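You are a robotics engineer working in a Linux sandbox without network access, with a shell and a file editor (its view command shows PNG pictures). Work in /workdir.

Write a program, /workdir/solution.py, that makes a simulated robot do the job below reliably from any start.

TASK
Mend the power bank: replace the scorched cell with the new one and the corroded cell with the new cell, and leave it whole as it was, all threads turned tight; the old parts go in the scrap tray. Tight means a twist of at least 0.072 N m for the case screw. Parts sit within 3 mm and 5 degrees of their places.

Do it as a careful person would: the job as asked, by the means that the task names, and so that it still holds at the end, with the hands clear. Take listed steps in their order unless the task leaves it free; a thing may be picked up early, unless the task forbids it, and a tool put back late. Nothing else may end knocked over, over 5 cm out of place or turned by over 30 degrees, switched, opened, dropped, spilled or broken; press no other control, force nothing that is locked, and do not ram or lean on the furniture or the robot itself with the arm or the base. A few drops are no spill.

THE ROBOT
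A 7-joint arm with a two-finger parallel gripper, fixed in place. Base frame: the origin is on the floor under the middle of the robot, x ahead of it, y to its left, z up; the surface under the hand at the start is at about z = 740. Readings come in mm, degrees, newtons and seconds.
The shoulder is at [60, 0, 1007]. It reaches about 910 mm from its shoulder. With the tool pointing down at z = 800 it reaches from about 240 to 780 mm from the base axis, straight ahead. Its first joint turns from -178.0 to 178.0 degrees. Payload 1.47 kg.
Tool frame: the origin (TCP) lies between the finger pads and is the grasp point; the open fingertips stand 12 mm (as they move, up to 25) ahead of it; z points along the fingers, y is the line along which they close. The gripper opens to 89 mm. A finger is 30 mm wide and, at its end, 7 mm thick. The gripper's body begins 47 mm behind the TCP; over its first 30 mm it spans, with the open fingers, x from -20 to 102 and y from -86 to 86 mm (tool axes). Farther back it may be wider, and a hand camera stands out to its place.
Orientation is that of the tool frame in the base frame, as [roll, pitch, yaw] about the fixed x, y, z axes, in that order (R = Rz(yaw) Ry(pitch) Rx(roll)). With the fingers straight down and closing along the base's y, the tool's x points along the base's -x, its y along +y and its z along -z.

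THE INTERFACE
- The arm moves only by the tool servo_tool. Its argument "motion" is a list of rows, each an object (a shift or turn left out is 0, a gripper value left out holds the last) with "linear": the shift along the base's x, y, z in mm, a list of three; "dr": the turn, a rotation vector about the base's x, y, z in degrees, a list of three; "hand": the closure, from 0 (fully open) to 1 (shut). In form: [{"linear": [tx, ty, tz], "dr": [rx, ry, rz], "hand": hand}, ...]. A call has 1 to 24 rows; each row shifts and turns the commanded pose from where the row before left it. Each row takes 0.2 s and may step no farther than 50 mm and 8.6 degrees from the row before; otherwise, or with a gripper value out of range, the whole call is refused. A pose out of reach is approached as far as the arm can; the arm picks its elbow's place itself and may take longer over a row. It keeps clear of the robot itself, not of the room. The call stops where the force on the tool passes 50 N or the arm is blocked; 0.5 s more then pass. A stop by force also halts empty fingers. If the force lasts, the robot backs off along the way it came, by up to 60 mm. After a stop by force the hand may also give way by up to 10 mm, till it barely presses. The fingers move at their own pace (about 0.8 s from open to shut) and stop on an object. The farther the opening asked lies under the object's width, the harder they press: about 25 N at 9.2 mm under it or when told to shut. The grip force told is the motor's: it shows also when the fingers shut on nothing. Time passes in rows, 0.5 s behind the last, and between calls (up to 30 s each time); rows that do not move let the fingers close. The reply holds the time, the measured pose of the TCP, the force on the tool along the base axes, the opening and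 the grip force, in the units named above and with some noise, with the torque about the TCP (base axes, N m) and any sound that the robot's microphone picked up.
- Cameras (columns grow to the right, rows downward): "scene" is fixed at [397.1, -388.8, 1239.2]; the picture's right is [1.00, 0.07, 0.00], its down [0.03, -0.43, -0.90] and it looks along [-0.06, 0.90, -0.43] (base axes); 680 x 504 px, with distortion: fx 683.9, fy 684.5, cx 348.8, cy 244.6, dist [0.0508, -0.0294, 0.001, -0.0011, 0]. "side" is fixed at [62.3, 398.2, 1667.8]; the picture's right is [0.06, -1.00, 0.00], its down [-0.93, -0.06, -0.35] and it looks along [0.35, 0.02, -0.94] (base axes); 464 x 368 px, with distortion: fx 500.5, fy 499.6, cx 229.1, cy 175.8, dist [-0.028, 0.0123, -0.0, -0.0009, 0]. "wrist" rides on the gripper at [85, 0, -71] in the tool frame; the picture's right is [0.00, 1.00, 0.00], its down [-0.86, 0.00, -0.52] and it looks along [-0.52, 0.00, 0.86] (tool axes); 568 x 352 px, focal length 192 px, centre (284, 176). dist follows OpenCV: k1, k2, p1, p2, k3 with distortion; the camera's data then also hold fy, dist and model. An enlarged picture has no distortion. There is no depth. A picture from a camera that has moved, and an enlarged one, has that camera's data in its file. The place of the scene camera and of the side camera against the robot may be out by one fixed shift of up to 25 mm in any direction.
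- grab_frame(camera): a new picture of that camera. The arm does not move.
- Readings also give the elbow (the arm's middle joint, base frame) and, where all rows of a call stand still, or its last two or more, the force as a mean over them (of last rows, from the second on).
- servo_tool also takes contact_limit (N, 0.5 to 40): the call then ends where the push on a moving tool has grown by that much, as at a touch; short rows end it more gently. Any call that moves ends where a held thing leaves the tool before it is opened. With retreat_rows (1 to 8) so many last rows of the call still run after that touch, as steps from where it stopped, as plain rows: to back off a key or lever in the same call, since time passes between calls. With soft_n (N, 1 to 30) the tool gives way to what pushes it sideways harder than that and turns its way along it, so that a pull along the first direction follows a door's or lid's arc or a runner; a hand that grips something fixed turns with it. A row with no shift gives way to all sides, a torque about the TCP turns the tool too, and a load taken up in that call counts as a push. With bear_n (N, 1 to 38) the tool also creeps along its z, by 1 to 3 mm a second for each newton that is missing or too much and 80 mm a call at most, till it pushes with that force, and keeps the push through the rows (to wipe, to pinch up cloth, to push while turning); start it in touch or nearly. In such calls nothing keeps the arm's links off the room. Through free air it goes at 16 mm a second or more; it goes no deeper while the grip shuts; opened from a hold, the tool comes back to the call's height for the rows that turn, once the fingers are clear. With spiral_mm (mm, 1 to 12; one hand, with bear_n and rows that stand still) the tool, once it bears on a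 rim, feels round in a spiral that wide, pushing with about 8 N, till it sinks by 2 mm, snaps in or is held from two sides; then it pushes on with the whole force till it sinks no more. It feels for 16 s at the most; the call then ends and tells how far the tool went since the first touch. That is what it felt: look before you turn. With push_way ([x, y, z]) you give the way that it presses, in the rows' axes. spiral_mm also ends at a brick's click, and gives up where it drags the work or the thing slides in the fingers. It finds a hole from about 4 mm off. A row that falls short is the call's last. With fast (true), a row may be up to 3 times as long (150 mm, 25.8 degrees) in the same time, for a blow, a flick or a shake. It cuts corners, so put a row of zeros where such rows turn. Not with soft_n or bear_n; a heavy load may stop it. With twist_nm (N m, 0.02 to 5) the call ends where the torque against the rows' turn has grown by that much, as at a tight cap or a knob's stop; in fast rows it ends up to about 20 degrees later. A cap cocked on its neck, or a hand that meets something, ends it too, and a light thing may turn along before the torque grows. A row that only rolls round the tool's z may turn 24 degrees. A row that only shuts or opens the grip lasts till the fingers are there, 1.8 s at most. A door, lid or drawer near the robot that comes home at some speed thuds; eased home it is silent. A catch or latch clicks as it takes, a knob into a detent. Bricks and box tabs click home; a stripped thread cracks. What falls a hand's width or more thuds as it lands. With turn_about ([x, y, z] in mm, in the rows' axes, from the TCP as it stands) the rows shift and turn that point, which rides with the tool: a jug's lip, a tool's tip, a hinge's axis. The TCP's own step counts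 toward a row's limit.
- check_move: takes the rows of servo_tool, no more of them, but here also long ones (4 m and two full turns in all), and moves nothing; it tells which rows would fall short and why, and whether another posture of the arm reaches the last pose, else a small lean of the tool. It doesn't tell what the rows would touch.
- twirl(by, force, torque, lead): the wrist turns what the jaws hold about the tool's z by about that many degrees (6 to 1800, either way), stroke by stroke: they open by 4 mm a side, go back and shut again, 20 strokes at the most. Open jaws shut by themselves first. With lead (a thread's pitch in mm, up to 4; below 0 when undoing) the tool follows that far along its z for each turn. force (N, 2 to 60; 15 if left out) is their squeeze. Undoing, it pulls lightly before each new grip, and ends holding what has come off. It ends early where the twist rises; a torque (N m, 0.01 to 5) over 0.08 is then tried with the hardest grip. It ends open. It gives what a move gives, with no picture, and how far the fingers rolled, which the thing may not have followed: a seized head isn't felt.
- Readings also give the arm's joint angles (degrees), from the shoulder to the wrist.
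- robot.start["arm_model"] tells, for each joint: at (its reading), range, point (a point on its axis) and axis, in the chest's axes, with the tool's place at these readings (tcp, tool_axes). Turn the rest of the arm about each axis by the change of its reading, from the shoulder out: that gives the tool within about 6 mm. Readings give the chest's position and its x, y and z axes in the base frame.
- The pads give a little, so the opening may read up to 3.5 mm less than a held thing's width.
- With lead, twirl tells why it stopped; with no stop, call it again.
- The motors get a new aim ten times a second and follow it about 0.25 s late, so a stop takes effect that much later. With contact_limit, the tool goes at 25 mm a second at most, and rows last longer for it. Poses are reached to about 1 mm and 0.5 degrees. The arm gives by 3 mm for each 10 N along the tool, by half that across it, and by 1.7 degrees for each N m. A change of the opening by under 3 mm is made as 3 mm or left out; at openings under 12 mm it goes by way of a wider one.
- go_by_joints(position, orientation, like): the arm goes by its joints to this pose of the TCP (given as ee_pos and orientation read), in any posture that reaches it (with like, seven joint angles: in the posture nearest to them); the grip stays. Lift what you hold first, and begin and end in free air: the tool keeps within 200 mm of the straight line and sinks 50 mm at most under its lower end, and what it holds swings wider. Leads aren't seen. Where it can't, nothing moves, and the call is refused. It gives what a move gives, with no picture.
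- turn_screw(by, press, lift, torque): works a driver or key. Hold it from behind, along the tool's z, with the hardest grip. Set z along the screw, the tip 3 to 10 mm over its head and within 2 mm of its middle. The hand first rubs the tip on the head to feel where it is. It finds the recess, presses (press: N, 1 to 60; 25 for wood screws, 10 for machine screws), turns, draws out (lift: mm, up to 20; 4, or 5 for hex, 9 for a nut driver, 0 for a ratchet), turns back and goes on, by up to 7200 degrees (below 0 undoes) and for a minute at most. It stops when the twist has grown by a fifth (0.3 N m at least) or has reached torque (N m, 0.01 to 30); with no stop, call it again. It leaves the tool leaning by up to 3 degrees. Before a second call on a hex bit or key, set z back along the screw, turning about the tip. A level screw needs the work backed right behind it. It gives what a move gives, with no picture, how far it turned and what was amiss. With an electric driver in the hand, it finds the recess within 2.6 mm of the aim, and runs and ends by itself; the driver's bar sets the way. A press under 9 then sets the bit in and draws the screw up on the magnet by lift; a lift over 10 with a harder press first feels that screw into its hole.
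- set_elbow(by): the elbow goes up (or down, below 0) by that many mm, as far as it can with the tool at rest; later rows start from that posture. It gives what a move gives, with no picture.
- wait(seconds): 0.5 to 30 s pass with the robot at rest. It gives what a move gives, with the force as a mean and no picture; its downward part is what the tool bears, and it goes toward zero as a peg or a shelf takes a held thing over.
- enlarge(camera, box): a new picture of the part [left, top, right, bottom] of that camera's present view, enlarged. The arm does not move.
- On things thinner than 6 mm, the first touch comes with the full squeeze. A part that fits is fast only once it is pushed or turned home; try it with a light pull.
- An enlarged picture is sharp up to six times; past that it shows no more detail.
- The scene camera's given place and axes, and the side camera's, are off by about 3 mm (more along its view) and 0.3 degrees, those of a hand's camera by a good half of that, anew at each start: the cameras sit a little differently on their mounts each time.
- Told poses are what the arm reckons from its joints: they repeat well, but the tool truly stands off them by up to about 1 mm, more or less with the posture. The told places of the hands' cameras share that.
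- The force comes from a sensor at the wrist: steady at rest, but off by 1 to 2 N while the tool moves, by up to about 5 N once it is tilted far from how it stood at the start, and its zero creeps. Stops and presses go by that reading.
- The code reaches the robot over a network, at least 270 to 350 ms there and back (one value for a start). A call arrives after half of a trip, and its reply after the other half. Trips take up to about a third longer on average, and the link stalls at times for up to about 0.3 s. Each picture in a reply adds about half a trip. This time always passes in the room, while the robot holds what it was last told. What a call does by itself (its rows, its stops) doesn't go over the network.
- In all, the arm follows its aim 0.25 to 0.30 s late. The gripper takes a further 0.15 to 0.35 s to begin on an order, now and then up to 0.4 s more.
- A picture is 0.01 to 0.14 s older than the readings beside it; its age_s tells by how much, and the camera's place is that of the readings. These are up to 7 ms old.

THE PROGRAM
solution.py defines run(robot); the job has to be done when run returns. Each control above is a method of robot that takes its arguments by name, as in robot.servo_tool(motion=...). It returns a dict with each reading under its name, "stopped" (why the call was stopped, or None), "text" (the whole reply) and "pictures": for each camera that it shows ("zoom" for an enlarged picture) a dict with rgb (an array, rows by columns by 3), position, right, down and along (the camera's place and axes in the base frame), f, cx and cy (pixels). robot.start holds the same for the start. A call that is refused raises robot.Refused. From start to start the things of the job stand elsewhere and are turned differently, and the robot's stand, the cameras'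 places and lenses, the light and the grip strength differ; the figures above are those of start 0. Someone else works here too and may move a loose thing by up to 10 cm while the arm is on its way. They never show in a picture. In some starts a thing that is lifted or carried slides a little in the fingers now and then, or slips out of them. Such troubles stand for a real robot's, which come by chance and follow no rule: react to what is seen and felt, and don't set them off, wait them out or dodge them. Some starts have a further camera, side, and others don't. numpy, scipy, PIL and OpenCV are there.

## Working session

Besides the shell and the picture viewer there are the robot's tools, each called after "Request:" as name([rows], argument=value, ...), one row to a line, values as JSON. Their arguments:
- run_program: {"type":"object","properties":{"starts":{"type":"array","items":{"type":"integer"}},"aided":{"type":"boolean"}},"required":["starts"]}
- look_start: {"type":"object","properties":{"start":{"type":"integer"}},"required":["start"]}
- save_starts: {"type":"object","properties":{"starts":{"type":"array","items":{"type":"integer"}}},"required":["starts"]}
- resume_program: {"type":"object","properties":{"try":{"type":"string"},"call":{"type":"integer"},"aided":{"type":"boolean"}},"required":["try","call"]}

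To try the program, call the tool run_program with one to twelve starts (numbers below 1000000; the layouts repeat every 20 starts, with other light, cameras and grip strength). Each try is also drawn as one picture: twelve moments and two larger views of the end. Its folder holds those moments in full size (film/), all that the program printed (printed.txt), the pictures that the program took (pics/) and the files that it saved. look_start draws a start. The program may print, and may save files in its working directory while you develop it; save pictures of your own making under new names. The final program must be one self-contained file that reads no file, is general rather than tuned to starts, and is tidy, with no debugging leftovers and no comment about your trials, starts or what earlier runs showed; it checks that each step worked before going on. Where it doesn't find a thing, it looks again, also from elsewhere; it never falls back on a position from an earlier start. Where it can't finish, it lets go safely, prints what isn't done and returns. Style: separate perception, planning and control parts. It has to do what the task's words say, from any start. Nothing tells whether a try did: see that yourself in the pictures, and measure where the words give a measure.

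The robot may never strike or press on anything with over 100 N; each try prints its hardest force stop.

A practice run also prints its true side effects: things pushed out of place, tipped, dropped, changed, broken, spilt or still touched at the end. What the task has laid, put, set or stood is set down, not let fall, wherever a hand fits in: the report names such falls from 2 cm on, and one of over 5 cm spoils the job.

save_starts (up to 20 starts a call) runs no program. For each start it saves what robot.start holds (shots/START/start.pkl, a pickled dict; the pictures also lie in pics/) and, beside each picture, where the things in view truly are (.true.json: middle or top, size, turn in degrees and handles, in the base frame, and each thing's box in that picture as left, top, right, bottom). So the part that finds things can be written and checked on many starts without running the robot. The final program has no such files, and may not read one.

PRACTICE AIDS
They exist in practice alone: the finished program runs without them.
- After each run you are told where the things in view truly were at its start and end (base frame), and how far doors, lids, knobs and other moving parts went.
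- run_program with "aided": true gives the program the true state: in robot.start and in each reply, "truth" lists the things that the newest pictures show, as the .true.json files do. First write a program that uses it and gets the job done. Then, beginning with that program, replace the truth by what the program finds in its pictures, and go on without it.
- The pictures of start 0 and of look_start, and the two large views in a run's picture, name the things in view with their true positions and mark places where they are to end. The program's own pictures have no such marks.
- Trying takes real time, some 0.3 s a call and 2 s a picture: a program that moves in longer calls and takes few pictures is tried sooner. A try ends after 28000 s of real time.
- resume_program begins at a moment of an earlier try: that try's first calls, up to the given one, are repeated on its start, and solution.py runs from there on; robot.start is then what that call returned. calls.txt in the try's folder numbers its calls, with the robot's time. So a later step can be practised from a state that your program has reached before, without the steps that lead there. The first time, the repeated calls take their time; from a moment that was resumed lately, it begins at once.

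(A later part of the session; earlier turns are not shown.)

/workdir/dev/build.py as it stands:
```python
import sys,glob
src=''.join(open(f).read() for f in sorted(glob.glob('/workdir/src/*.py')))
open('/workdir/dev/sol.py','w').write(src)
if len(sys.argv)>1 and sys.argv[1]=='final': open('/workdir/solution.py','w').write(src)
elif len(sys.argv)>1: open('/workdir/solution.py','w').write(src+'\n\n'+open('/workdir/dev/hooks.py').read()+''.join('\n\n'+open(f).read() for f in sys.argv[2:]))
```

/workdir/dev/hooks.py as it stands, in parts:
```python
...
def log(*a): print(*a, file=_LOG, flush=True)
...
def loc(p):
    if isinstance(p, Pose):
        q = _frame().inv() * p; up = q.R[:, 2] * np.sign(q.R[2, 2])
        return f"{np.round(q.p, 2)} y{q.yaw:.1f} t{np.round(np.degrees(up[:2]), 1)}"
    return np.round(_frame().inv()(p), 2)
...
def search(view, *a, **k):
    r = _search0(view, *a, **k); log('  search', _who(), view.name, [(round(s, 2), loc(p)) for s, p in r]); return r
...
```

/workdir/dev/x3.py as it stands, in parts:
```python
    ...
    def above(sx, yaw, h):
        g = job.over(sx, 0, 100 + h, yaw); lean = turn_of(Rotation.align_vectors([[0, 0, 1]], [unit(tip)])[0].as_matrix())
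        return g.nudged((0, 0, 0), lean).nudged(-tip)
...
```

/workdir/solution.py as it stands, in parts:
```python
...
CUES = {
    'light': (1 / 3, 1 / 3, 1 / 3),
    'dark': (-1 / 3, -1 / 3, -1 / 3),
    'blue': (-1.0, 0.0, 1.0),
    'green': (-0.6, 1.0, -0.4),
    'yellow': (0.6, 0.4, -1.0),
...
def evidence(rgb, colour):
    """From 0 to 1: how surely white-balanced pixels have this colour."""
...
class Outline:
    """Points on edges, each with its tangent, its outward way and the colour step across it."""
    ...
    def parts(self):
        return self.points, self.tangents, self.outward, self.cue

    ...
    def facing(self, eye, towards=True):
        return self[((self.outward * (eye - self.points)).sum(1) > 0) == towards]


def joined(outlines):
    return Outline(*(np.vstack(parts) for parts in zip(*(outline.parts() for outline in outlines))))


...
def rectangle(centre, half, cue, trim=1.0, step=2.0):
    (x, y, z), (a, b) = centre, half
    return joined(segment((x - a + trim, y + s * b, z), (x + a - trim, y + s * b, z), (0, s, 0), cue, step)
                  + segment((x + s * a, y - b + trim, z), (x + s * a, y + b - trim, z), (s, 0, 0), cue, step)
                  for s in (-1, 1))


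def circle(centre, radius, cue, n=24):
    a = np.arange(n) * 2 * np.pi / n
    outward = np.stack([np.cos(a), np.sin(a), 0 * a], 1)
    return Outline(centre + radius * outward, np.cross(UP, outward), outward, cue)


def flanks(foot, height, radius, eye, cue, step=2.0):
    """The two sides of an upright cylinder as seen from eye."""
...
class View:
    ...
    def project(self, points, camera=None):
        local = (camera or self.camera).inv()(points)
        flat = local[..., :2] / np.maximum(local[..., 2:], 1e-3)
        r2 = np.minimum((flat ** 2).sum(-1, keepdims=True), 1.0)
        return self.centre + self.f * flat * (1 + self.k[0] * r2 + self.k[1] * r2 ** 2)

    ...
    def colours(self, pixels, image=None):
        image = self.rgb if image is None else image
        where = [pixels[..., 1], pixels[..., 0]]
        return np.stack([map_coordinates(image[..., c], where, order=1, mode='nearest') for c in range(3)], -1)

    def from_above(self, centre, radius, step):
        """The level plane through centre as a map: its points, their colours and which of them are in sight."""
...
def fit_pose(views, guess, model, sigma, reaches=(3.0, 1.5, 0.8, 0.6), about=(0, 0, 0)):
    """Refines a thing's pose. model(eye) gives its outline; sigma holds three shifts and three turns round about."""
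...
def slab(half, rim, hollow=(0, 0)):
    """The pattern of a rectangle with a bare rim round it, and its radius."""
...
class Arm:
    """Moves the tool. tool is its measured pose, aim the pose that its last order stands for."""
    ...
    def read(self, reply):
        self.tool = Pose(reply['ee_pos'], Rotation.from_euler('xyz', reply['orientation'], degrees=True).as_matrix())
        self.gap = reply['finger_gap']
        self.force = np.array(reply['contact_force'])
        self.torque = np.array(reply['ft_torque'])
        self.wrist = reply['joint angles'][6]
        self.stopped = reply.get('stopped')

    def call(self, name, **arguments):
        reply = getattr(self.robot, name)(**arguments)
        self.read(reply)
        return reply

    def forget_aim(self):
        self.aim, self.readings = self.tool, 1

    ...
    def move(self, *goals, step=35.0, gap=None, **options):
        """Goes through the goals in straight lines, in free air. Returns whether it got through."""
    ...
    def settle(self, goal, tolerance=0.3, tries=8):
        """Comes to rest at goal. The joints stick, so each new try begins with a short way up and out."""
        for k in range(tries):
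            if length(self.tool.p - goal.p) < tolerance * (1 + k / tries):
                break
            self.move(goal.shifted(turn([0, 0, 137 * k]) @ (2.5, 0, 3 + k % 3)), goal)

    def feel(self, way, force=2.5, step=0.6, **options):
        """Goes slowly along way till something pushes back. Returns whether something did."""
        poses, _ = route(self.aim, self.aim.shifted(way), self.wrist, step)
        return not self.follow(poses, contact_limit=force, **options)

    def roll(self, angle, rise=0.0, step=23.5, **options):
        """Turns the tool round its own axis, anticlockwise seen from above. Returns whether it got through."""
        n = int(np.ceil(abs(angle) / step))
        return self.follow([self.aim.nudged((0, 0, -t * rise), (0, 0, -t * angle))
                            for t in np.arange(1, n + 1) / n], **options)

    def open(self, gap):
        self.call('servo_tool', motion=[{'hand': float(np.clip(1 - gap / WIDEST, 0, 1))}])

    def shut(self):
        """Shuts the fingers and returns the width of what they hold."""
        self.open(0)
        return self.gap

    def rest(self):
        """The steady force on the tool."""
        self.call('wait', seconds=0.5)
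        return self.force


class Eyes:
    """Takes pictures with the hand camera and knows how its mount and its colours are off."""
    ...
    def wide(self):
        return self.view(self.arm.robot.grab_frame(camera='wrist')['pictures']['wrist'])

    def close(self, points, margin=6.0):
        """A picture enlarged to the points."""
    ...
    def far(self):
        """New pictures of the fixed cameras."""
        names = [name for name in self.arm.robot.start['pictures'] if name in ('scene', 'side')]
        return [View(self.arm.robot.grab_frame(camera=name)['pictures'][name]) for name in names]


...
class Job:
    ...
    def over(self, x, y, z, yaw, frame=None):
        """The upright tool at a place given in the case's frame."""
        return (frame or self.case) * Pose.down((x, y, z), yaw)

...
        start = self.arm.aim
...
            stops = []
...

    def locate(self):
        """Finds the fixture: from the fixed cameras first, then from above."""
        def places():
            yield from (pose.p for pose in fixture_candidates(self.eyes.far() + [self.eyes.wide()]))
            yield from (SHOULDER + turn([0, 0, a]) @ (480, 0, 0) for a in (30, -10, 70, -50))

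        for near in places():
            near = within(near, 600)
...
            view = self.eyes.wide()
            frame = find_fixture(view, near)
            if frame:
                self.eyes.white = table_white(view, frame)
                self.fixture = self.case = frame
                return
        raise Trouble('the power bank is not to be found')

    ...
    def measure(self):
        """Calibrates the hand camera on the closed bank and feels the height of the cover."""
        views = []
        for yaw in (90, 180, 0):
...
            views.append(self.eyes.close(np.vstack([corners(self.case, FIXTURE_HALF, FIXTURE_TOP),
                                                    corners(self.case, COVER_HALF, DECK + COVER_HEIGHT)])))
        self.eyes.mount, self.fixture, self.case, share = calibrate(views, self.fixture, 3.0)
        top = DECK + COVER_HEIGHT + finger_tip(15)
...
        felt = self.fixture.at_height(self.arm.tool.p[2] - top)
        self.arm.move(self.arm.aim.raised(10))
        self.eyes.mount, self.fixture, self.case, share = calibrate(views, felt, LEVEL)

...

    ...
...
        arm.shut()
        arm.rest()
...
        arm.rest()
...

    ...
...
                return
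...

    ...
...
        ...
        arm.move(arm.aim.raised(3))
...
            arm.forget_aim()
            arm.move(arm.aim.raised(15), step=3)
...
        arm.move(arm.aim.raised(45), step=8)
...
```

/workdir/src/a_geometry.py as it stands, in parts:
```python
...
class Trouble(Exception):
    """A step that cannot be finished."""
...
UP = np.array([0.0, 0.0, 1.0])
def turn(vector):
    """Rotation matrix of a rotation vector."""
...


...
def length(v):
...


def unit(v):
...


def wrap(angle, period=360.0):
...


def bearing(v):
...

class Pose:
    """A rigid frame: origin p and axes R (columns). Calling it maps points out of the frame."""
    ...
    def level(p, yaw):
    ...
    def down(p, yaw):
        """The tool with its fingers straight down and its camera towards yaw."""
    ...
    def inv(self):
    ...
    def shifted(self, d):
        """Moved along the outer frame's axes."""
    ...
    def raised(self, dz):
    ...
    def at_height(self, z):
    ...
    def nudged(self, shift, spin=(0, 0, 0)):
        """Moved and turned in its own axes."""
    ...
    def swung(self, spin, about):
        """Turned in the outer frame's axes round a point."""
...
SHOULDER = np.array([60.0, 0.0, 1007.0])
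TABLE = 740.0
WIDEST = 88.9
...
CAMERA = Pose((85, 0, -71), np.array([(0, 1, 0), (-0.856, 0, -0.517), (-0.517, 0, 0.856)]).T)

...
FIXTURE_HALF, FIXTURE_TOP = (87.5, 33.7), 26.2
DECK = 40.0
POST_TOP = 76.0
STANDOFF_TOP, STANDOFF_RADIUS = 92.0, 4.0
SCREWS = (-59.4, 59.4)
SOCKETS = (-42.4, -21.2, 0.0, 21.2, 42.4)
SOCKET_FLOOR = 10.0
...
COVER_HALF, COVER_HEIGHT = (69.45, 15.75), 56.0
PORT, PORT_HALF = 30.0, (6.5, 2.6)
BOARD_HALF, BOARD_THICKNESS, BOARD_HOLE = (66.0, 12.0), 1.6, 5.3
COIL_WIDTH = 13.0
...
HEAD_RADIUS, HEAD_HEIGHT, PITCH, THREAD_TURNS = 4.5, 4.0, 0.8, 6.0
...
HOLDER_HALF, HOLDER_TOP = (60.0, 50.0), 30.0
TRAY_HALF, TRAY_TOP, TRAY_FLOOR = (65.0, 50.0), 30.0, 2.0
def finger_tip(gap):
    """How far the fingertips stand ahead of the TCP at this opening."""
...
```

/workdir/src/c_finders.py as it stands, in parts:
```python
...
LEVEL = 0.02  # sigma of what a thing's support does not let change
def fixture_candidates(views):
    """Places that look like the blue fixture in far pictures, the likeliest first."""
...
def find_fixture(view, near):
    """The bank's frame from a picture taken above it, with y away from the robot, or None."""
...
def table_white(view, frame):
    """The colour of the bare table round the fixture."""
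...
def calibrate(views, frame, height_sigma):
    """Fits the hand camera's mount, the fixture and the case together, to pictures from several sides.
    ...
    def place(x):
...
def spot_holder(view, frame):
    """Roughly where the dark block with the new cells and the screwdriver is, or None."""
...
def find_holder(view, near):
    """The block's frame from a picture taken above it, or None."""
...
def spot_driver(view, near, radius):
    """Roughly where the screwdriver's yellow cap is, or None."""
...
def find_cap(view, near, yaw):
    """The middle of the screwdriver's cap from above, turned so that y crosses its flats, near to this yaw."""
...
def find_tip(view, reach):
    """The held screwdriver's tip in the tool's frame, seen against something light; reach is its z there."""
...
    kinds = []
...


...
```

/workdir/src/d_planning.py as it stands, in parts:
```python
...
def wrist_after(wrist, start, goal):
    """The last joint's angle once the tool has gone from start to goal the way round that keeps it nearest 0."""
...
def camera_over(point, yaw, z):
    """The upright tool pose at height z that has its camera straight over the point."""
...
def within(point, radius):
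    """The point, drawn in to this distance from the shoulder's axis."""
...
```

```bash
cd /workdir && cat >> src/c_finders.py <<'E'
def standoff_outline(eye):
    return joined(circle((x, 0, STANDOFF_TOP), STANDOFF_RADIUS, 'yellow').facing(eye, False)
                  + circle((x, 0, STANDOFF_TOP), 2.3, 'dark', 16)
                  + flanks((x, 0, POST_TOP + 3), 12, STANDOFF_RADIUS, eye, 'yellow', 1.5) for x in SCREWS)


def board_outline(eye):
    edge = rectangle((0, 0, BOARD_THICKNESS), BOARD_HALF, 'green', 1.5, 3)
    near = ((edge.outward * (eye - edge.points)).sum(1) > 0)[:, None]
    holes = joined(circle((x, 0, BOARD_THICKNESS), BOARD_HOLE, np.negative(CUES['green']), 16) for x in SCREWS)
    return Outline(edge.points - near * BOARD_THICKNESS * UP, *edge.parts()[1:]) + holes.facing(eye)


def cell_outline(eye, foot=0.0, colour='blue'):
    """A cell from the height foot upwards."""
    rim = circle((0, 0, CELL_SHOULDER), CELL_RADIUS, 'any', 32)
    sides = flanks((0, 0, foot + 2), CELL_SHOULDER - foot - 4, CELL_RADIUS, eye, colour, 1.5)
    return rim + sides + circle((0, 0, foot), CELL_RADIUS, colour, 48).facing(eye)


def tray_outline(eye):
    return rectangle((0, 0, TRAY_TOP), TRAY_HALF, 'red', 12, 3).facing(eye, False)


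def spot_tray(view, near, radius):
    (score, pose), = search(view, near + 0.6 * TRAY_TOP * UP, radius, 'red', *slab(TRAY_HALF, 25), 4.0)
    return pose.at_height(near[2]) if score > 0.3 else None


def spot_board(view, near, radius):
    (score, pose), = search(view, near + BOARD_THICKNESS * UP, radius, 'green', *slab(BOARD_HALF, 8), 1.5)
    return pose.at_height(near[2]) if score > 0.35 else None


def spot_cover(view, near, radius):
    def ports(x, y):
        beyond = np.maximum(np.abs(np.abs(x) - PORT) - PORT_HALF[0], np.abs(y) - PORT_HALF[1])
        return 1.0 * (beyond <= 0) - ((beyond > 2) & (np.abs(x) < 50) & (np.abs(y) < 13))

    (score, pose), = search(view, near + COVER_HEIGHT * UP, radius, 'dark', ports, 52, 1.0)
    return pose.at_height(near[2]) if score > 0.3 else None


def spot_standing(view, near, radius, foot, colour):
    """Cells of one colour that stand at near's height and show from the height foot up: their poses."""
    axis = np.arange(-radius, radius + 1, 1.5)
    places = (np.stack(np.meshgrid(axis, axis, [0.0]), -1) + near).reshape(-1, 1, 3)
    toward = unit((view.camera.p - places) * [1, 1, 0])
    side = np.cross(UP, toward)
    heights = np.linspace(foot + 2, CELL_SHOULDER - 2, 6)[:, None] * UP

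    def share(points):
        return evidence(view.colours(view.project(points)), colour).mean(1)

    score = sum(share(places + heights + CELL_RADIUS * (0.7 * toward + s * 0.7 * side)) / 2
                - share(places + heights + s * (CELL_RADIUS + 2) * side) / 2 for s in (-1, 1))
    found = []
    while score.max() > 0.55:
        best = places[score.argmax(), 0]
        found.append(Pose(best))
        score[np.linalg.norm(places[:, 0] - best, axis=1) < 30] = 0
    return found


def cell_kinds(view, case):
    """What stands in each socket: 'good', 'scorched' or 'corroded', seen from the side."""
    kinds = []
    for x in SOCKETS:
        toward = unit((case.inv()(view.camera.p) - (x, 0, 0)) * [1, 1, 0])
        points = [(x, 0, z) + CELL_RADIUS * turn([0, 0, a]) @ toward
                  for a in range(-40, 41, 10) for z in range(46, 72, 2)]
        r, g, b = np.median(view.colours(view.project(case(points))), axis=0)
        kinds.append('good' if b > 1.4 * max(r, g) else 'scorched' if r > g else 'corroded')
    return kinds


def bare_table(view, frame, radius=330, step=5.0):
    """Points on the table round the frame, and for each the distance to the nearest place that is not bare."""
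    points, rgb, seen = view.from_above(frame.p, radius, step)
    light = rgb.mean(-1)
    bare = seen & (light > 0.62) & (np.ptp(rgb, axis=-1) < 0.13 * light)
    return points, step * cv2.distanceTransform(np.pad(bare, 1).astype('uint8'), cv2.DIST_L2, 5)[1:-1, 1:-1]


E
python3 - <<'E'
s=open('/workdir/src/a_geometry.py').read()
s=s.replace("CELL_RADIUS, CELL_LENGTH = 8.0, 65.0","CELL_RADIUS, CELL_SHOULDER, CELL_LENGTH = 8.0, 63.5, 65.0\nHOLDER_FLOOR = 4.0")
s=s.replace("WIDEST = 88.9\n","WIDEST = 88.9\nWRIST_BEHIND, WRIST_ASIDE, STRETCH = 247.0, 76.0, 632.0\n")
open('/workdir/src/a_geometry.py','w').write(s)
E
cat >> src/d_planning.py <<'E'
def reachable(tool):
    axis = tool.R[:, 2]
    out = tool.p - WRIST_BEHIND * axis - SHOULDER
    return length(out - WRIST_ASIDE * unit(out - (out @ axis) * axis)) < STRETCH


def drawn_in(tool):
    """The pose, shifted towards the robot till the arm reaches it."""
    for _ in range(100):
        if reachable(tool):
            break
        tool = tool.shifted(-3 * unit((tool.p - SHOULDER) * [1, 1, 0]))
    return tool


def leaning(tool, lift, about=None):
    """The pose, leaned outwards round a point just so far that the arm reaches it, also when raised by lift."""
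    axis = np.cross(unit((tool.p - SHOULDER) * [1, 1, 0]), UP)
    for angle in range(30):
        leaned = tool.swung(angle * axis, tool.p if about is None else about)
        if reachable(leaned.raised(lift)):
            return leaned
    raise Trouble('a place is out of reach')


def parking_place(table, frame, half, taken):
    """A bare place near the frame, in line with it and on the robot's side, for a thing of this half size.

    taken lists (pose, half size) of things that the hand has to keep away from.
    """
    points, room = table
    flat = frame.inv()(points.reshape(-1, 3))
    room = room.ravel().copy()
    for pose, size in taken:
        beyond = np.maximum(np.abs(pose.inv()(points.reshape(-1, 3))[:, :2]) - size, 0)
        room = np.minimum(room, np.linalg.norm(beyond, axis=1))
    room = room.reshape(points.shape[:2]).astype(np.float32)
    step = length(points[0, 1] - points[0, 0])
    axis = np.arange(-20, 21) * step
    grid = np.stack(np.meshgrid(axis, axis, [0.0]), -1)[:, :, 0] @ frame.R
    room = cv2.erode(room, np.all(np.abs(grid[..., :2]) <= half, axis=-1).astype('uint8')).ravel()
    out = np.linalg.norm((frame(flat) - SHOULDER)[:, :2], axis=1)
    merit = np.minimum(room, 45) - 0.04 * np.linalg.norm(flat, axis=1) - 30 * (flat[:, 1] > 0)
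    merit[(room < 15) | (out < 230) | (out > 670)] = -np.inf
    if not np.isfinite(merit.max()):
        raise Trouble('there is no room on the table')
    return frame.nudged(flat[merit.argmax()])


E
cat > src/f_job.py <<'E'
# ======================================================================================================================
# The job
# ======================================================================================================================

LOOKOUT = TABLE + 335  # TCP height at which the hand is over everything on the table
CLEAR = TABLE + 120    # height at which fingertips and carried things pass over the parts and the screwdriver
STROKE = 240.0         # how far the fingers turn a screw at a time
TIGHT = 0.2            # torque that the screws are tightened to


def corners(pose, half, z):
    return pose([(sx * half[0], sy * half[1], z) for sx in (-1, 1) for sy in (-1, 1)])


class Job:
    def __init__(self, robot):
        self.robot = robot
        self.arm = Arm(robot)
        self.eyes = Eyes(self.arm)

    def over(self, x, y, z, yaw, frame=None):
        """The upright tool at a place given in the case's frame."""
        return (frame or self.case) * Pose.down((x, y, z), yaw)

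    def go(self, goal, below=26.0, height=CLEAR, **options):
        """Up, across and down to goal, with something that hangs so far below the TCP."""
        start = self.arm.aim
        top = max(height + below, min(goal.p[2], start.p[2]))
        stops = [drawn_in(pose.at_height(top)) for pose in (start, goal) if pose.p[2] < top - 1]
        if length((goal.p - start.p)[:2]) < 8 and abs(wrap(goal.yaw - start.yaw)) < 5:
            stops = []
        return self.arm.move(*stops, drawn_in(goal), **options)

    def locate(self):
        """Finds the fixture: from the fixed cameras first, then from above."""
        def places():
            yield from (pose.p for pose in fixture_candidates(self.eyes.far() + [self.eyes.wide()]))
            yield from (SHOULDER + turn([0, 0, a]) @ (480, 0, 0) for a in (30, -10, 70, -50))

        for near in places():
            near = within(near, 600)
            self.go(camera_over(near, bearing(near - SHOULDER), LOOKOUT), 0, LOOKOUT)
            view = self.eyes.wide()
            frame = find_fixture(view, near)
            if frame:
                self.eyes.white = table_white(view, frame)
                self.fixture = self.case = frame
                return
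        raise Trouble('the power bank is not to be found')

    def survey(self):
        self.go(self.over(0, -20, LOOKOUT - TABLE, 90))
        view = self.eyes.wide()
        self.table = bare_table(view, self.fixture)
        self.holder = spot_holder(view, self.fixture)
        self.tray = spot_tray(view, self.fixture.p, 420)

    def measure(self):
        """Calibrates the hand camera on the closed bank and feels the height of the cover."""
        views = []
        for yaw in (90, 180, 0):
            self.go(self.over(0, 0, 170, yaw))
            views.append(self.eyes.close(np.vstack([corners(self.case, FIXTURE_HALF, FIXTURE_TOP),
                                                    corners(self.case, COVER_HALF, DECK + COVER_HEIGHT)])))
        self.eyes.mount, self.fixture, self.case, share = calibrate(views, self.fixture, 3.0)
        top = DECK + COVER_HEIGHT + finger_tip(15)
        self.go(self.over(0, 0, top + 8, 90), gap=15)
        self.arm.feel(-16 * UP)
        felt = self.fixture.at_height(self.arm.tool.p[2] - top)
        self.arm.move(self.arm.aim.raised(10))
        self.eyes.mount, self.fixture, self.case, share = calibrate(views, felt, LEVEL)

    def reach_screw(self, x, way, rise):
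        """Sets the open fingers round a screw's head, ready for a stroke that way (1 undoes, -1 does up)."""
        goal = self.over(x, 0, DECK + COVER_HEIGHT + finger_tip(9) + rise, 90)
        goal = goal.nudged((0, 0, 0), (0, 0, -wrist_after(self.arm.wrist, self.arm.aim, goal)))
        self.go(goal.raised(14), gap=16)
        self.arm.move(goal.raised(2), step=4)
        self.arm.move(goal)
        self.arm.settle(goal)
        self.arm.roll(-way * STROKE / 2)

    def leave_screw(self):
        self.arm.open(16)
        self.arm.move(self.arm.aim.raised(16), step=5)

    def undo_screw(self, x, strokes):
        arm = self.arm
        self.reach_screw(x, 1, 0.3)
        for k in range(strokes):
            if k:
                arm.open(15)
                arm.roll(-STROKE, -0.3)
            arm.shut()
            arm.roll(STROKE, 0.3)
        self.leave_screw()

    def run_down_screw(self, x):
        arm = self.arm
        self.reach_screw(x, -1, 0.8)
        for k in range(12):
            if k:
                arm.open(15)
                arm.roll(STROKE, 0.4)
            arm.shut()
            if not arm.roll(-STROKE, -0.4, twist_nm=0.045):
                break
        self.leave_screw()

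    def pick(self, thing, grip, width, lift, room=12):
        """Grips a thing at the tool pose grip, lifts it and returns its pose in the tool's frame."""
        arm = self.arm
        grip = leaning(grip, lift)
        self.go(grip.raised(lift), gap=width + room)
        arm.move(grip.raised(3), step=5, contact_limit=4)
        arm.move(grip)
        arm.shut()
        arm.rest()
        held = arm.tool.inv() * thing
        arm.move(arm.aim.raised(6), step=2)
        arm.rest()
        arm.move(arm.aim.raised(lift - 6), step=8)
        return held.shifted((0, -held.p[1], 0))

    def in_hand(self, held, model, points, about):
        view = self.eyes.close(self.arm.tool(held(points)))
        pose, share = fit_pose([view], view.tool * held, model, (3, 0.5, 3, 0.5, 3, 0.5), about=np.array(about))
        return view.tool.inv() * pose

    def lower(self, held, target, rim, hover=8):
        """Lowers the held thing to target, past a rim that its underside meets so far above it."""
        arm = self.arm
        goal = target * held.inv()
        for dx, dy in ((0, 0), (0, 0), (1, 0), (-1, 0), (0, 1), (0, -1)):
            aimed = goal.shifted(target.R @ (dx, dy, 0))
            arm.move(aimed.raised(rim + 3), step=8)
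            if not arm.feel(-7 * UP):
                arm.feel(-(rim - 1) * UP, step=1.5)
                return
            arm.move(arm.aim.raised(5))

    def set_down(self, held, place, gap):
        goal = leaning(place * held.inv(), 40, place.p)
        self.go(goal.raised(40), held.p[2] + 5)
        self.arm.move(goal.raised(6), step=8)
        self.arm.feel(-12 * UP)
        self.arm.open(gap)
        self.arm.move(self.arm.aim.raised(35), step=8)

    def taken(self):
        return [(self.fixture, (112, 45)), (self.holder, (85, 55)), (self.tray, TRAY_HALF)] + self.parked

    def look_at_case(self):
        self.go(self.over(0, -60, 150, 90))
        view = self.eyes.close(corners(self.case, COVER_HALF, STANDOFF_TOP))
        self.case, share = fit_pose([view], self.case, standoff_outline, (1, 1, LEVEL, LEVEL, LEVEL, 0.5), (2, 1, 0.6))

    def refit(self, pose, model, half, top, yaw=90, back=50, height=150):
        self.go(self.over(0, -back, height, yaw, pose))
        view = self.eyes.close(corners(pose, half, top), 12)
        return fit_pose([view], pose, model, (4, 4, LEVEL, LEVEL, LEVEL, 3), (5, 3, 1.5, 0.8))[0]

    def mend(self):
        arm, eyes = self.arm, self.eyes
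        self.locate()
        self.survey()
        self.measure()
        self.parked = []
        for x in SCREWS:
            self.undo_screw(x, 10)

        cover = self.refit(self.case.raised(DECK), cover_outline, COVER_HALF, COVER_HEIGHT, height=120)
        held = self.pick(cover, self.over(0, 0, 55, 180, cover), 32, 62)
        held = self.in_hand(held, cover_outline, corners(Pose(), COVER_HALF, COVER_HEIGHT), (0, 0, 40))
        cover = parking_place(self.table, self.fixture, COVER_HALF, self.taken())
        self.set_down(held, cover, 46)
        self.parked.append((cover, (80, 30)))

        board = self.refit(self.case.raised(POST_TOP), board_outline, BOARD_HALF, 0, height=80)
        held = self.pick(board, self.over(0, 0, 28.3, 180, board), COIL_WIDTH, 25)
        held = self.in_hand(held, board_outline, corners(Pose(), BOARD_HALF, 0), (0, 0, 5))
        board = parking_place(self.table, self.fixture, BOARD_HALF, self.taken())
        self.set_down(held, board, 25)

        self.go(self.over(0, 0, 150, 90))
        kinds = cell_kinds(eyes.close(corners(self.case, (55, 10), 60), 15), self.case)
        self.tray = self.refit(self.tray.nudged((0, 0, 0), (0, 0, wrap(self.tray.yaw - self.case.yaw, 180) - self.tray.yaw + self.case.yaw)), tray_outline, TRAY_HALF, TRAY_TOP, back=70, height=230)
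        for n, kind in enumerate(('scorched', 'corroded')):
            x = SOCKETS[kinds.index(kind)]
            old = self.case.nudged((x, 0, SOCKET_FLOOR), (0, 0, 180))
            held = self.pick(old, self.over(0, 0, 70, 0, old), 16, 40)
            self.set_down(held, Pose(self.tray(((-25, 25)[n], 0, TRAY_FLOOR)), old.R), 28)
            self.look_at_case()
            self.go(self.over(0, -60, 190, 90, Pose(self.holder.p, self.case.R)))
            view = eyes.close(corners(self.holder, (80, 80), 30))
            self.holder = find_holder(view, self.holder)
            self.go(self.over(0, -10, 160, 90, Pose(self.holder.p, self.case.R)))
            view = eyes.close(corners(self.holder, HOLDER_HALF, 50), 15)
            new = min(spot_standing(view, self.holder((0, 0, HOLDER_FLOOR)), 60, HOLDER_TOP - HOLDER_FLOOR, 'blue'), key=lambda c: length(c.p - self.case.p))
            new = Pose.level(new.p, self.case.yaw + 90)
            self.go(self.over(-30, 0, 125, 0, new), gap=30)
            view = eyes.close(new([(0, 0, 20), (0, 0, 65)]), 14)
            new, share = fit_pose([view], new, lambda eye: cell_outline(eye, HOLDER_TOP - HOLDER_FLOOR), (3, 3, LEVEL, 0.3, 0.3, LEVEL))
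            held = self.pick(new, self.over(0, 0, 70, 0, new), 16, 36)
            target = self.case.nudged((x, 0, SOCKET_FLOOR), (0, 0, 180))
            self.go((target * held.inv()).raised(95), 75)
            held = self.in_hand(held, cell_outline, [(0, 0, 0), (0, 0, 65)], (0, 0, 55))
            self.lower(held, target, DECK - SOCKET_FLOOR)
            arm.open(28)
            arm.move(arm.aim.raised(40), step=8)

        self.look_at_case()
        board = self.refit(board, board_outline, BOARD_HALF, 0)
        held = self.pick(board, self.over(0, 0, 28.3, 180, board), COIL_WIDTH, 25)
        target = self.case.raised(POST_TOP)
        self.go((target * held.inv()).raised(28), 30)
        held = self.in_hand(held, board_outline, corners(Pose(), BOARD_HALF, 0), (0, 0, 5))
        self.lower(held, target, STANDOFF_TOP - POST_TOP)
        arm.open(25)
        arm.move(arm.aim.raised(30), step=8)

        self.look_at_case()
        cover = self.refit(cover, cover_outline, COVER_HALF, COVER_HEIGHT, height=170)
        held = self.pick(cover, self.over(0, 0, 55, 180, cover), 32, 30)
        target = self.case.raised(DECK)
        self.go((target * held.inv()).raised(62), 60)
        held = self.in_hand(held, cover_outline, corners(Pose(), COVER_HALF, COVER_HEIGHT), (0, 0, 40))
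        self.lower(held, target, POST_TOP - DECK + BOARD_THICKNESS)
        arm.open(46)
        arm.move(arm.aim.raised(45), step=8)
        self.case = self.refit(target, cover_outline, COVER_HALF, COVER_HEIGHT, height=120).raised(-DECK)
        for x in SCREWS:
            self.run_down_screw(x)

        out = self.case.yaw + 90
        self.go(camera_over(self.holder.p, out, TABLE + 210), gap=56)
        p = spot_driver(eyes.wide(), self.holder((0, 0, 90)), 70)
        self.go(camera_over(p, out, TABLE + 150))
        cap = find_cap(eyes.close(p, 35), p, out)
        driver = cap.at_height(self.holder.p[2] + 4)
        held = self.pick(driver, self.over(0, 0, 82, 0, driver), 34, 42, 22)
        self.go(self.case.nudged((0, 0, 102), (0, 0, 90)) * held.inv(), 88)
        arm.feel(-12 * UP)
        touch = arm.tool
        arm.move(arm.aim.raised(3))
        reach = (touch.inv() * self.case)((0, 0, 96))[2]
        tip = find_tip(eyes.close(arm.tool((0, 0, reach)), 18), reach) - (0.8, 0, 0)
        held = Pose(tip, held.R)
        for x in SCREWS:
            goal = self.case.nudged((x, 0, 106), (0, 0, 120)) * held.inv()
            self.go(goal, 88)
            arm.settle(goal, 0.4)
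            arm.call('turn_screw', by=720, press=10, lift=4, torque=TIGHT)
            arm.forget_aim()
            arm.move(arm.aim.raised(15), step=3)
        self.go(self.home.raised(40), 88)
        arm.move(self.home.raised(30))
        arm.feel(-34 * UP, step=1.5)
        arm.open(56)
        arm.move(arm.aim.raised(45), step=8)
        self.go(self.over(0, -60, 230, 90))
        eyes.wide()


def run(robot):
    Job(robot).mend()
E
sed -i 's/        held = arm.tool.inv() \* thing$/        held = arm.tool.inv() * thing\n        self.home = arm.tool/' src/f_job.py
cat >> dev/hooks.py <<'E'
def _spy(name):
    f = globals()[name]
    def _g(*a, **k):
        r = f(*a, **k); show = lambda r: loc(r) if isinstance(r, Pose) else [show(q) for q in r] if isinstance(r, (list, tuple)) else r
        log('  >', name, show(r)); return r
    globals()[name] = _g
for _n in ('cell_kinds', 'parking_place', 'spot_standing', 'find_cap', 'find_tip', 'fit_pose'): _spy(_n)
E
python3 dev/build.py dev && python3 -c "import ast;ast.parse(open('solution.py').read())"
```

```text
(no output)
```

Request:
run_program(starts=[0,1,2,3,10,14])

```text
start 0: the program ran to its end; ended at 832 s after 355 calls; force stops 0; side effects: none; picture: runs/018_start0/film.png
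truly, at the start (base frame, mm): lower case middle [378.0, 364.0, 789.0], turned -45.0 degrees; circuit board middle [378.0, 364.0, 824.0], turned -45.0 degrees; top cover middle [378.0, 364.0, 808.0], turned -45.0 degrees; cell middle [514.0, 189.0, 776.0], turned -45.0 degrees; cell middle [557.0, 146.0, 776.0], turned -45.0 degrees; case screw middle [336.0, 406.0, 833.0], turned -45.0 degrees; case screw middle [420.0, 322.0, 833.0], turned -45.0 degrees; scrap tray top [215.0, 542.0, 742.0], turned -50.0 degrees; stubby screwdriver middle [578.0, 214.0, 792.0], turned -3.0 degrees; leaflet middle [504.0, 634.0, 873.0], turned -46.0 degrees; scrap tray middle [215.0, 542.0, 755.0], turned -50.0 degrees
truly, at the end (base frame, mm): lower case middle [378.0, 364.0, 789.0], turned -45.0 degrees; circuit board middle [379.0, 364.0, 824.0], turned -45.0 degrees; top cover middle [379.0, 365.0, 808.0], turned -45.0 degrees; cell middle [426.0, 245.0, 748.0], turned 168.0 degrees; cell middle [394.0, 349.0, 782.0], turned 45.0 degrees; case screw middle [337.0, 407.0, 834.0], turned -179.0 degrees; case screw middle [420.0, 322.0, 833.0], turned 176.0 degrees; scorched cell middle [198.0, 560.0, 774.0], turned -45.0 degrees; corroded cell middle [230.0, 522.0, 774.0], turned -45.0 degrees; scrap tray top [215.0, 542.0, 742.0], turned -50.0 degrees; stubby screwdriver middle [578.0, 213.0, 792.0], turned 8.0 degrees; scrap tray middle [215.0, 542.0, 755.0], turned -50.0 degrees; leaflet middle [504.0, 634.0, 873.0], turned -46.0 degrees

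start 1: the program ran to its end; ended at 314 s after 142 calls; force stops 0; side effects: none; picture: runs/018_start1/film.png
truly, at the start (base frame, mm): lower case middle [555.0, 329.0, 789.0], turned -45.0 degrees; circuit board middle [555.0, 329.0, 824.0], turned -45.0 degrees; top cover middle [555.0, 329.0, 808.0], turned -45.0 degrees; cell middle [691.0, 153.0, 776.0], turned -45.0 degrees; cell middle [733.0, 111.0, 776.0], turned -45.0 degrees; case screw middle [513.0, 371.0, 833.0], turned -45.0 degrees; case screw middle [597.0, 287.0, 833.0], turned -45.0 degrees; scrap tray top [437.0, 504.0, 742.0], turned -78.0 degrees; scrap tray middle [437.0, 504.0, 755.0], turned -78.0 degrees
truly, at the end (base frame, mm): lower case middle [555.0, 328.0, 789.0], turned -45.0 degrees; circuit board middle [555.0, 327.0, 824.0], turned -45.0 degrees; top cover middle [556.0, 328.0, 808.0], turned -45.0 degrees; cell middle [691.0, 153.0, 776.0], turned -45.0 degrees; cell middle [733.0, 111.0, 776.0], turned -45.0 degrees; case screw middle [513.0, 370.0, 838.0], turned -157.0 degrees; case screw middle [597.0, 286.0, 838.0], turned -158.0 degrees; scrap tray top [437.0, 504.0, 742.0], turned -78.0 degrees; scrap tray middle [437.0, 504.0, 755.0], turned -78.0 degrees; leaflet middle [797.0, 518.0, 873.0], turned -52.0 degrees
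Traceback (most recent call last):
  File "solution.py", line 1161, in run
    try: _run0(_Robot(robot))
         ~~~~~^^^^^^^^^^^^^^^
  File "solution.py", line 1097, in run
    Job(robot).mend()
    ~~~~~~~~~~~~~~~^^
  File "solution.py", line 1020, in mend
    x = SOCKETS[kinds.index(kind)]
                ~~~~~~~~~~~^^^^^^
ValueError: 'scorched' is not in list

start 2: the program ran to its end; ended at 733 s after 338 calls; force stops 0; side effects: pb driver is still touched; picture: runs/018_start2/film.png
truly, at the start (base frame, mm): lower case middle [378.0, 293.0, 789.0], turned -45.0 degrees; circuit board middle [378.0, 293.0, 824.0], turned -45.0 degrees; top cover middle [378.0, 293.0, 808.0], turned -45.0 degrees; cell middle [514.0, 118.0, 776.0], turned -45.0 degrees; cell middle [557.0, 76.0, 776.0], turned -45.0 degrees; case screw middle [336.0, 335.0, 833.0], turned -45.0 degrees; case screw middle [420.0, 251.0, 833.0], turned -45.0 degrees; scrap tray top [246.0, 516.0, 742.0], turned -57.0 degrees; stubby screwdriver middle [578.0, 143.0, 792.0], turned -3.0 degrees
truly, at the end (base frame, mm): lower case middle [378.0, 294.0, 789.0], turned -45.0 degrees; circuit board middle [378.0, 294.0, 824.0], turned -45.0 degrees; top cover middle [379.0, 294.0, 808.0], turned -45.0 degrees; cell middle [363.0, 309.0, 782.0], turned 45.0 degrees; cell middle [393.0, 279.0, 782.0], turned 45.0 degrees; case screw middle [336.0, 336.0, 836.0], turned 80.0 degrees; case screw middle [420.0, 252.0, 833.0], turned 174.0 degrees; scorched cell middle [230.0, 540.0, 774.0], turned -45.0 degrees; corroded cell middle [257.0, 499.0, 774.0], turned -45.0 degrees; scrap tray top [246.0, 516.0, 742.0], turned -57.0 degrees; stubby screwdriver middle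 [380.0, 293.0, 886.0], turned -31.0 degrees; scrap tray middle [246.0, 516.0, 755.0], turned -57.0 degrees; leaflet middle [606.0, 507.0, 873.0], turned -25.0 degrees
Traceback (most recent call last):
  File "solution.py", line 1161, in run
    try: _run0(_Robot(robot))
         ~~~~~^^^^^^^^^^^^^^^
  File "solution.py", line 1097, in run
    Job(robot).mend()
    ~~~~~~~~~~~~~~~^^
  File "solution.py", line 1078, in mend
    tip = find_tip(eyes.close(arm.tool((0, 0, reach)), 18), reach) - (0.8, 0, 0)
          ~~~~~~~~~~~~~~~~~~~~~~~~~~~~~~~~~~~~~~~~~~~~~~~~~~~~~~~~~^~~~~~~~~~~~~
TypeError: unsupported operand type(s) for -: 'NoneType' and 'tuple'

start 3: the program ran to its end; ended at 877 s after 349 calls; force stops 0; side effects: none; picture: runs/018_start3/film.png
truly, at the start (base frame, mm): lower case middle [520.0, 223.0, 789.0], turned -45.0 degrees; circuit board middle [520.0, 223.0, 824.0], turned -45.0 degrees; top cover middle [520.0, 223.0, 808.0], turned -45.0 degrees; cell middle [655.0, 47.0, 776.0], turned -45.0 degrees; cell middle [698.0, 5.0, 776.0], turned -45.0 degrees; case screw middle [478.0, 265.0, 833.0], turned -45.0 degrees; case screw middle [562.0, 181.0, 833.0], turned -45.0 degrees; scrap tray top [361.0, 444.0, 742.0], turned -57.0 degrees; scrap tray middle [361.0, 444.0, 755.0], turned -57.0 degrees; stubby screwdriver middle [719.0, 72.0, 792.0], turned -3.0 degrees
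truly, at the end (base frame, mm): lower case middle [519.0, 223.0, 789.0], turned -45.0 degrees; circuit board middle [432.0, 224.0, 747.0], turned -45.0 degrees; top cover middle [519.0, 223.0, 808.0], turned -45.0 degrees; cell middle [489.0, 253.0, 782.0], turned -45.0 degrees; cell middle [504.0, 238.0, 782.0], turned 45.0 degrees; cell middle [535.0, 208.0, 782.0], turned 45.0 degrees; cell middle [549.0, 193.0, 782.0], turned -45.0 degrees; case screw middle [477.0, 265.0, 833.0], turned -111.0 degrees; case screw middle [561.0, 181.0, 835.0], turned 59.0 degrees; scorched cell middle [345.0, 464.0, 774.0], turned -45.0 degrees; corroded cell middle [374.0, 422.0, 774.0], turned -45.0 degrees; scrap tray top [361.0, 444.0, 742.0], turned -57.0 degrees; stubby screwdriver middle [739.0, 84.0, 768.0], turned -131.0 degrees; scrap tray middle [361.0, 444.0, 755.0], turned -57.0 degrees; leaflet middle [735.0, 413.0, 873.0], turned -35.0 degrees

start 10: the program ran to its end; ended at 881 s after 355 calls; force stops 0; side effects: none; picture: runs/018_start10/film.png
truly, at the start (base frame, mm): lower case middle [414.0, 399.0, 789.0], turned -45.0 degrees; circuit board middle [414.0, 399.0, 824.0], turned -45.0 degrees; top cover middle [414.0, 399.0, 808.0], turned -45.0 degrees; cell middle [549.0, 224.0, 776.0], turned -45.0 degrees; cell middle [592.0, 182.0, 776.0], turned -45.0 degrees; case screw middle [372.0, 442.0, 833.0], turned -45.0 degrees; case screw middle [456.0, 357.0, 833.0], turned -45.0 degrees; scrap tray top [331.0, 709.0, 742.0], turned -76.0 degrees
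truly, at the end (base frame, mm): lower case middle [414.0, 399.0, 789.0], turned -45.0 degrees; circuit board middle [414.0, 400.0, 824.0], turned -45.0 degrees; top cover middle [414.0, 400.0, 808.0], turned -45.0 degrees; cell middle [399.0, 414.0, 782.0], turned 44.0 degrees; cell middle [428.0, 384.0, 782.0], turned 45.0 degrees; case screw middle [372.0, 442.0, 833.0], turned 158.0 degrees; case screw middle [456.0, 357.0, 834.0], turned -152.0 degrees; scrap tray top [331.0, 711.0, 742.0], turned -76.0 degrees; stubby screwdriver middle [613.0, 250.0, 791.0], turned -39.0 degrees; leaflet middle [641.0, 562.0, 873.0], turned -48.0 degrees; scrap tray middle [331.0, 711.0, 755.0], turned -76.0 degrees

start 14: the program ran to its end; ended at 793 s after 312 calls; force stops 0; side effects: none; picture: runs/018_start14/film.png
truly, at the start (base frame, mm): lower case middle [425.0, -160.0, 789.0], turned -90.0 degrees; circuit board middle [425.0, -160.0, 824.0], turned -90.0 degrees; top cover middle [425.0, -160.0, 808.0], turned -90.0 degrees; cell middle [397.0, -380.0, 776.0], turned -90.0 degrees; cell middle [397.0, -440.0, 776.0], turned -90.0 degrees; case screw middle [425.0, -101.0, 833.0], turned -90.0 degrees; case screw middle [425.0, -220.0, 833.0], turned -90.0 degrees; scrap tray top [352.0, 66.0, 742.0], turned -107.0 degrees; scrap tray middle [352.0, 66.0, 755.0], turned -107.0 degrees; leaflet middle [637.0, -282.0, 873.0], turned -86.0 degrees
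truly, at the end (base frame, mm): lower case middle [425.0, -160.0, 789.0], turned -90.0 degrees; circuit board middle [308.0, -412.0, 748.0], turned -90.0 degrees; top cover middle [425.0, -160.0, 808.0], turned -90.0 degrees; cell middle [425.0, -117.0, 782.0], turned -90.0 degrees; cell middle [425.0, -139.0, 782.0], turned 11.0 degrees; cell middle [397.0, -440.0, 776.0], turned -79.0 degrees; cell middle [425.0, -202.0, 782.0], turned -90.0 degrees; case screw middle [425.0, -100.0, 835.0], turned 61.0 degrees; case screw middle [425.0, -219.0, 836.0], turned 6.0 degrees; scorched cell middle [358.0, 90.0, 774.0], turned -103.0 degrees; corroded cell middle [344.0, 42.0, 774.0], turned -90.0 degrees; scrap tray top [352.0, 66.0, 742.0], turned -107.0 degrees; stubby screwdriver middle [460.0, -408.0, 792.0], turned -76.0 degrees; scrap tray middle [352.0, 66.0, 755.0], turned -107.0 degrees; leaflet middle [637.0, -282.0, 873.0], turned -86.0 degrees
```

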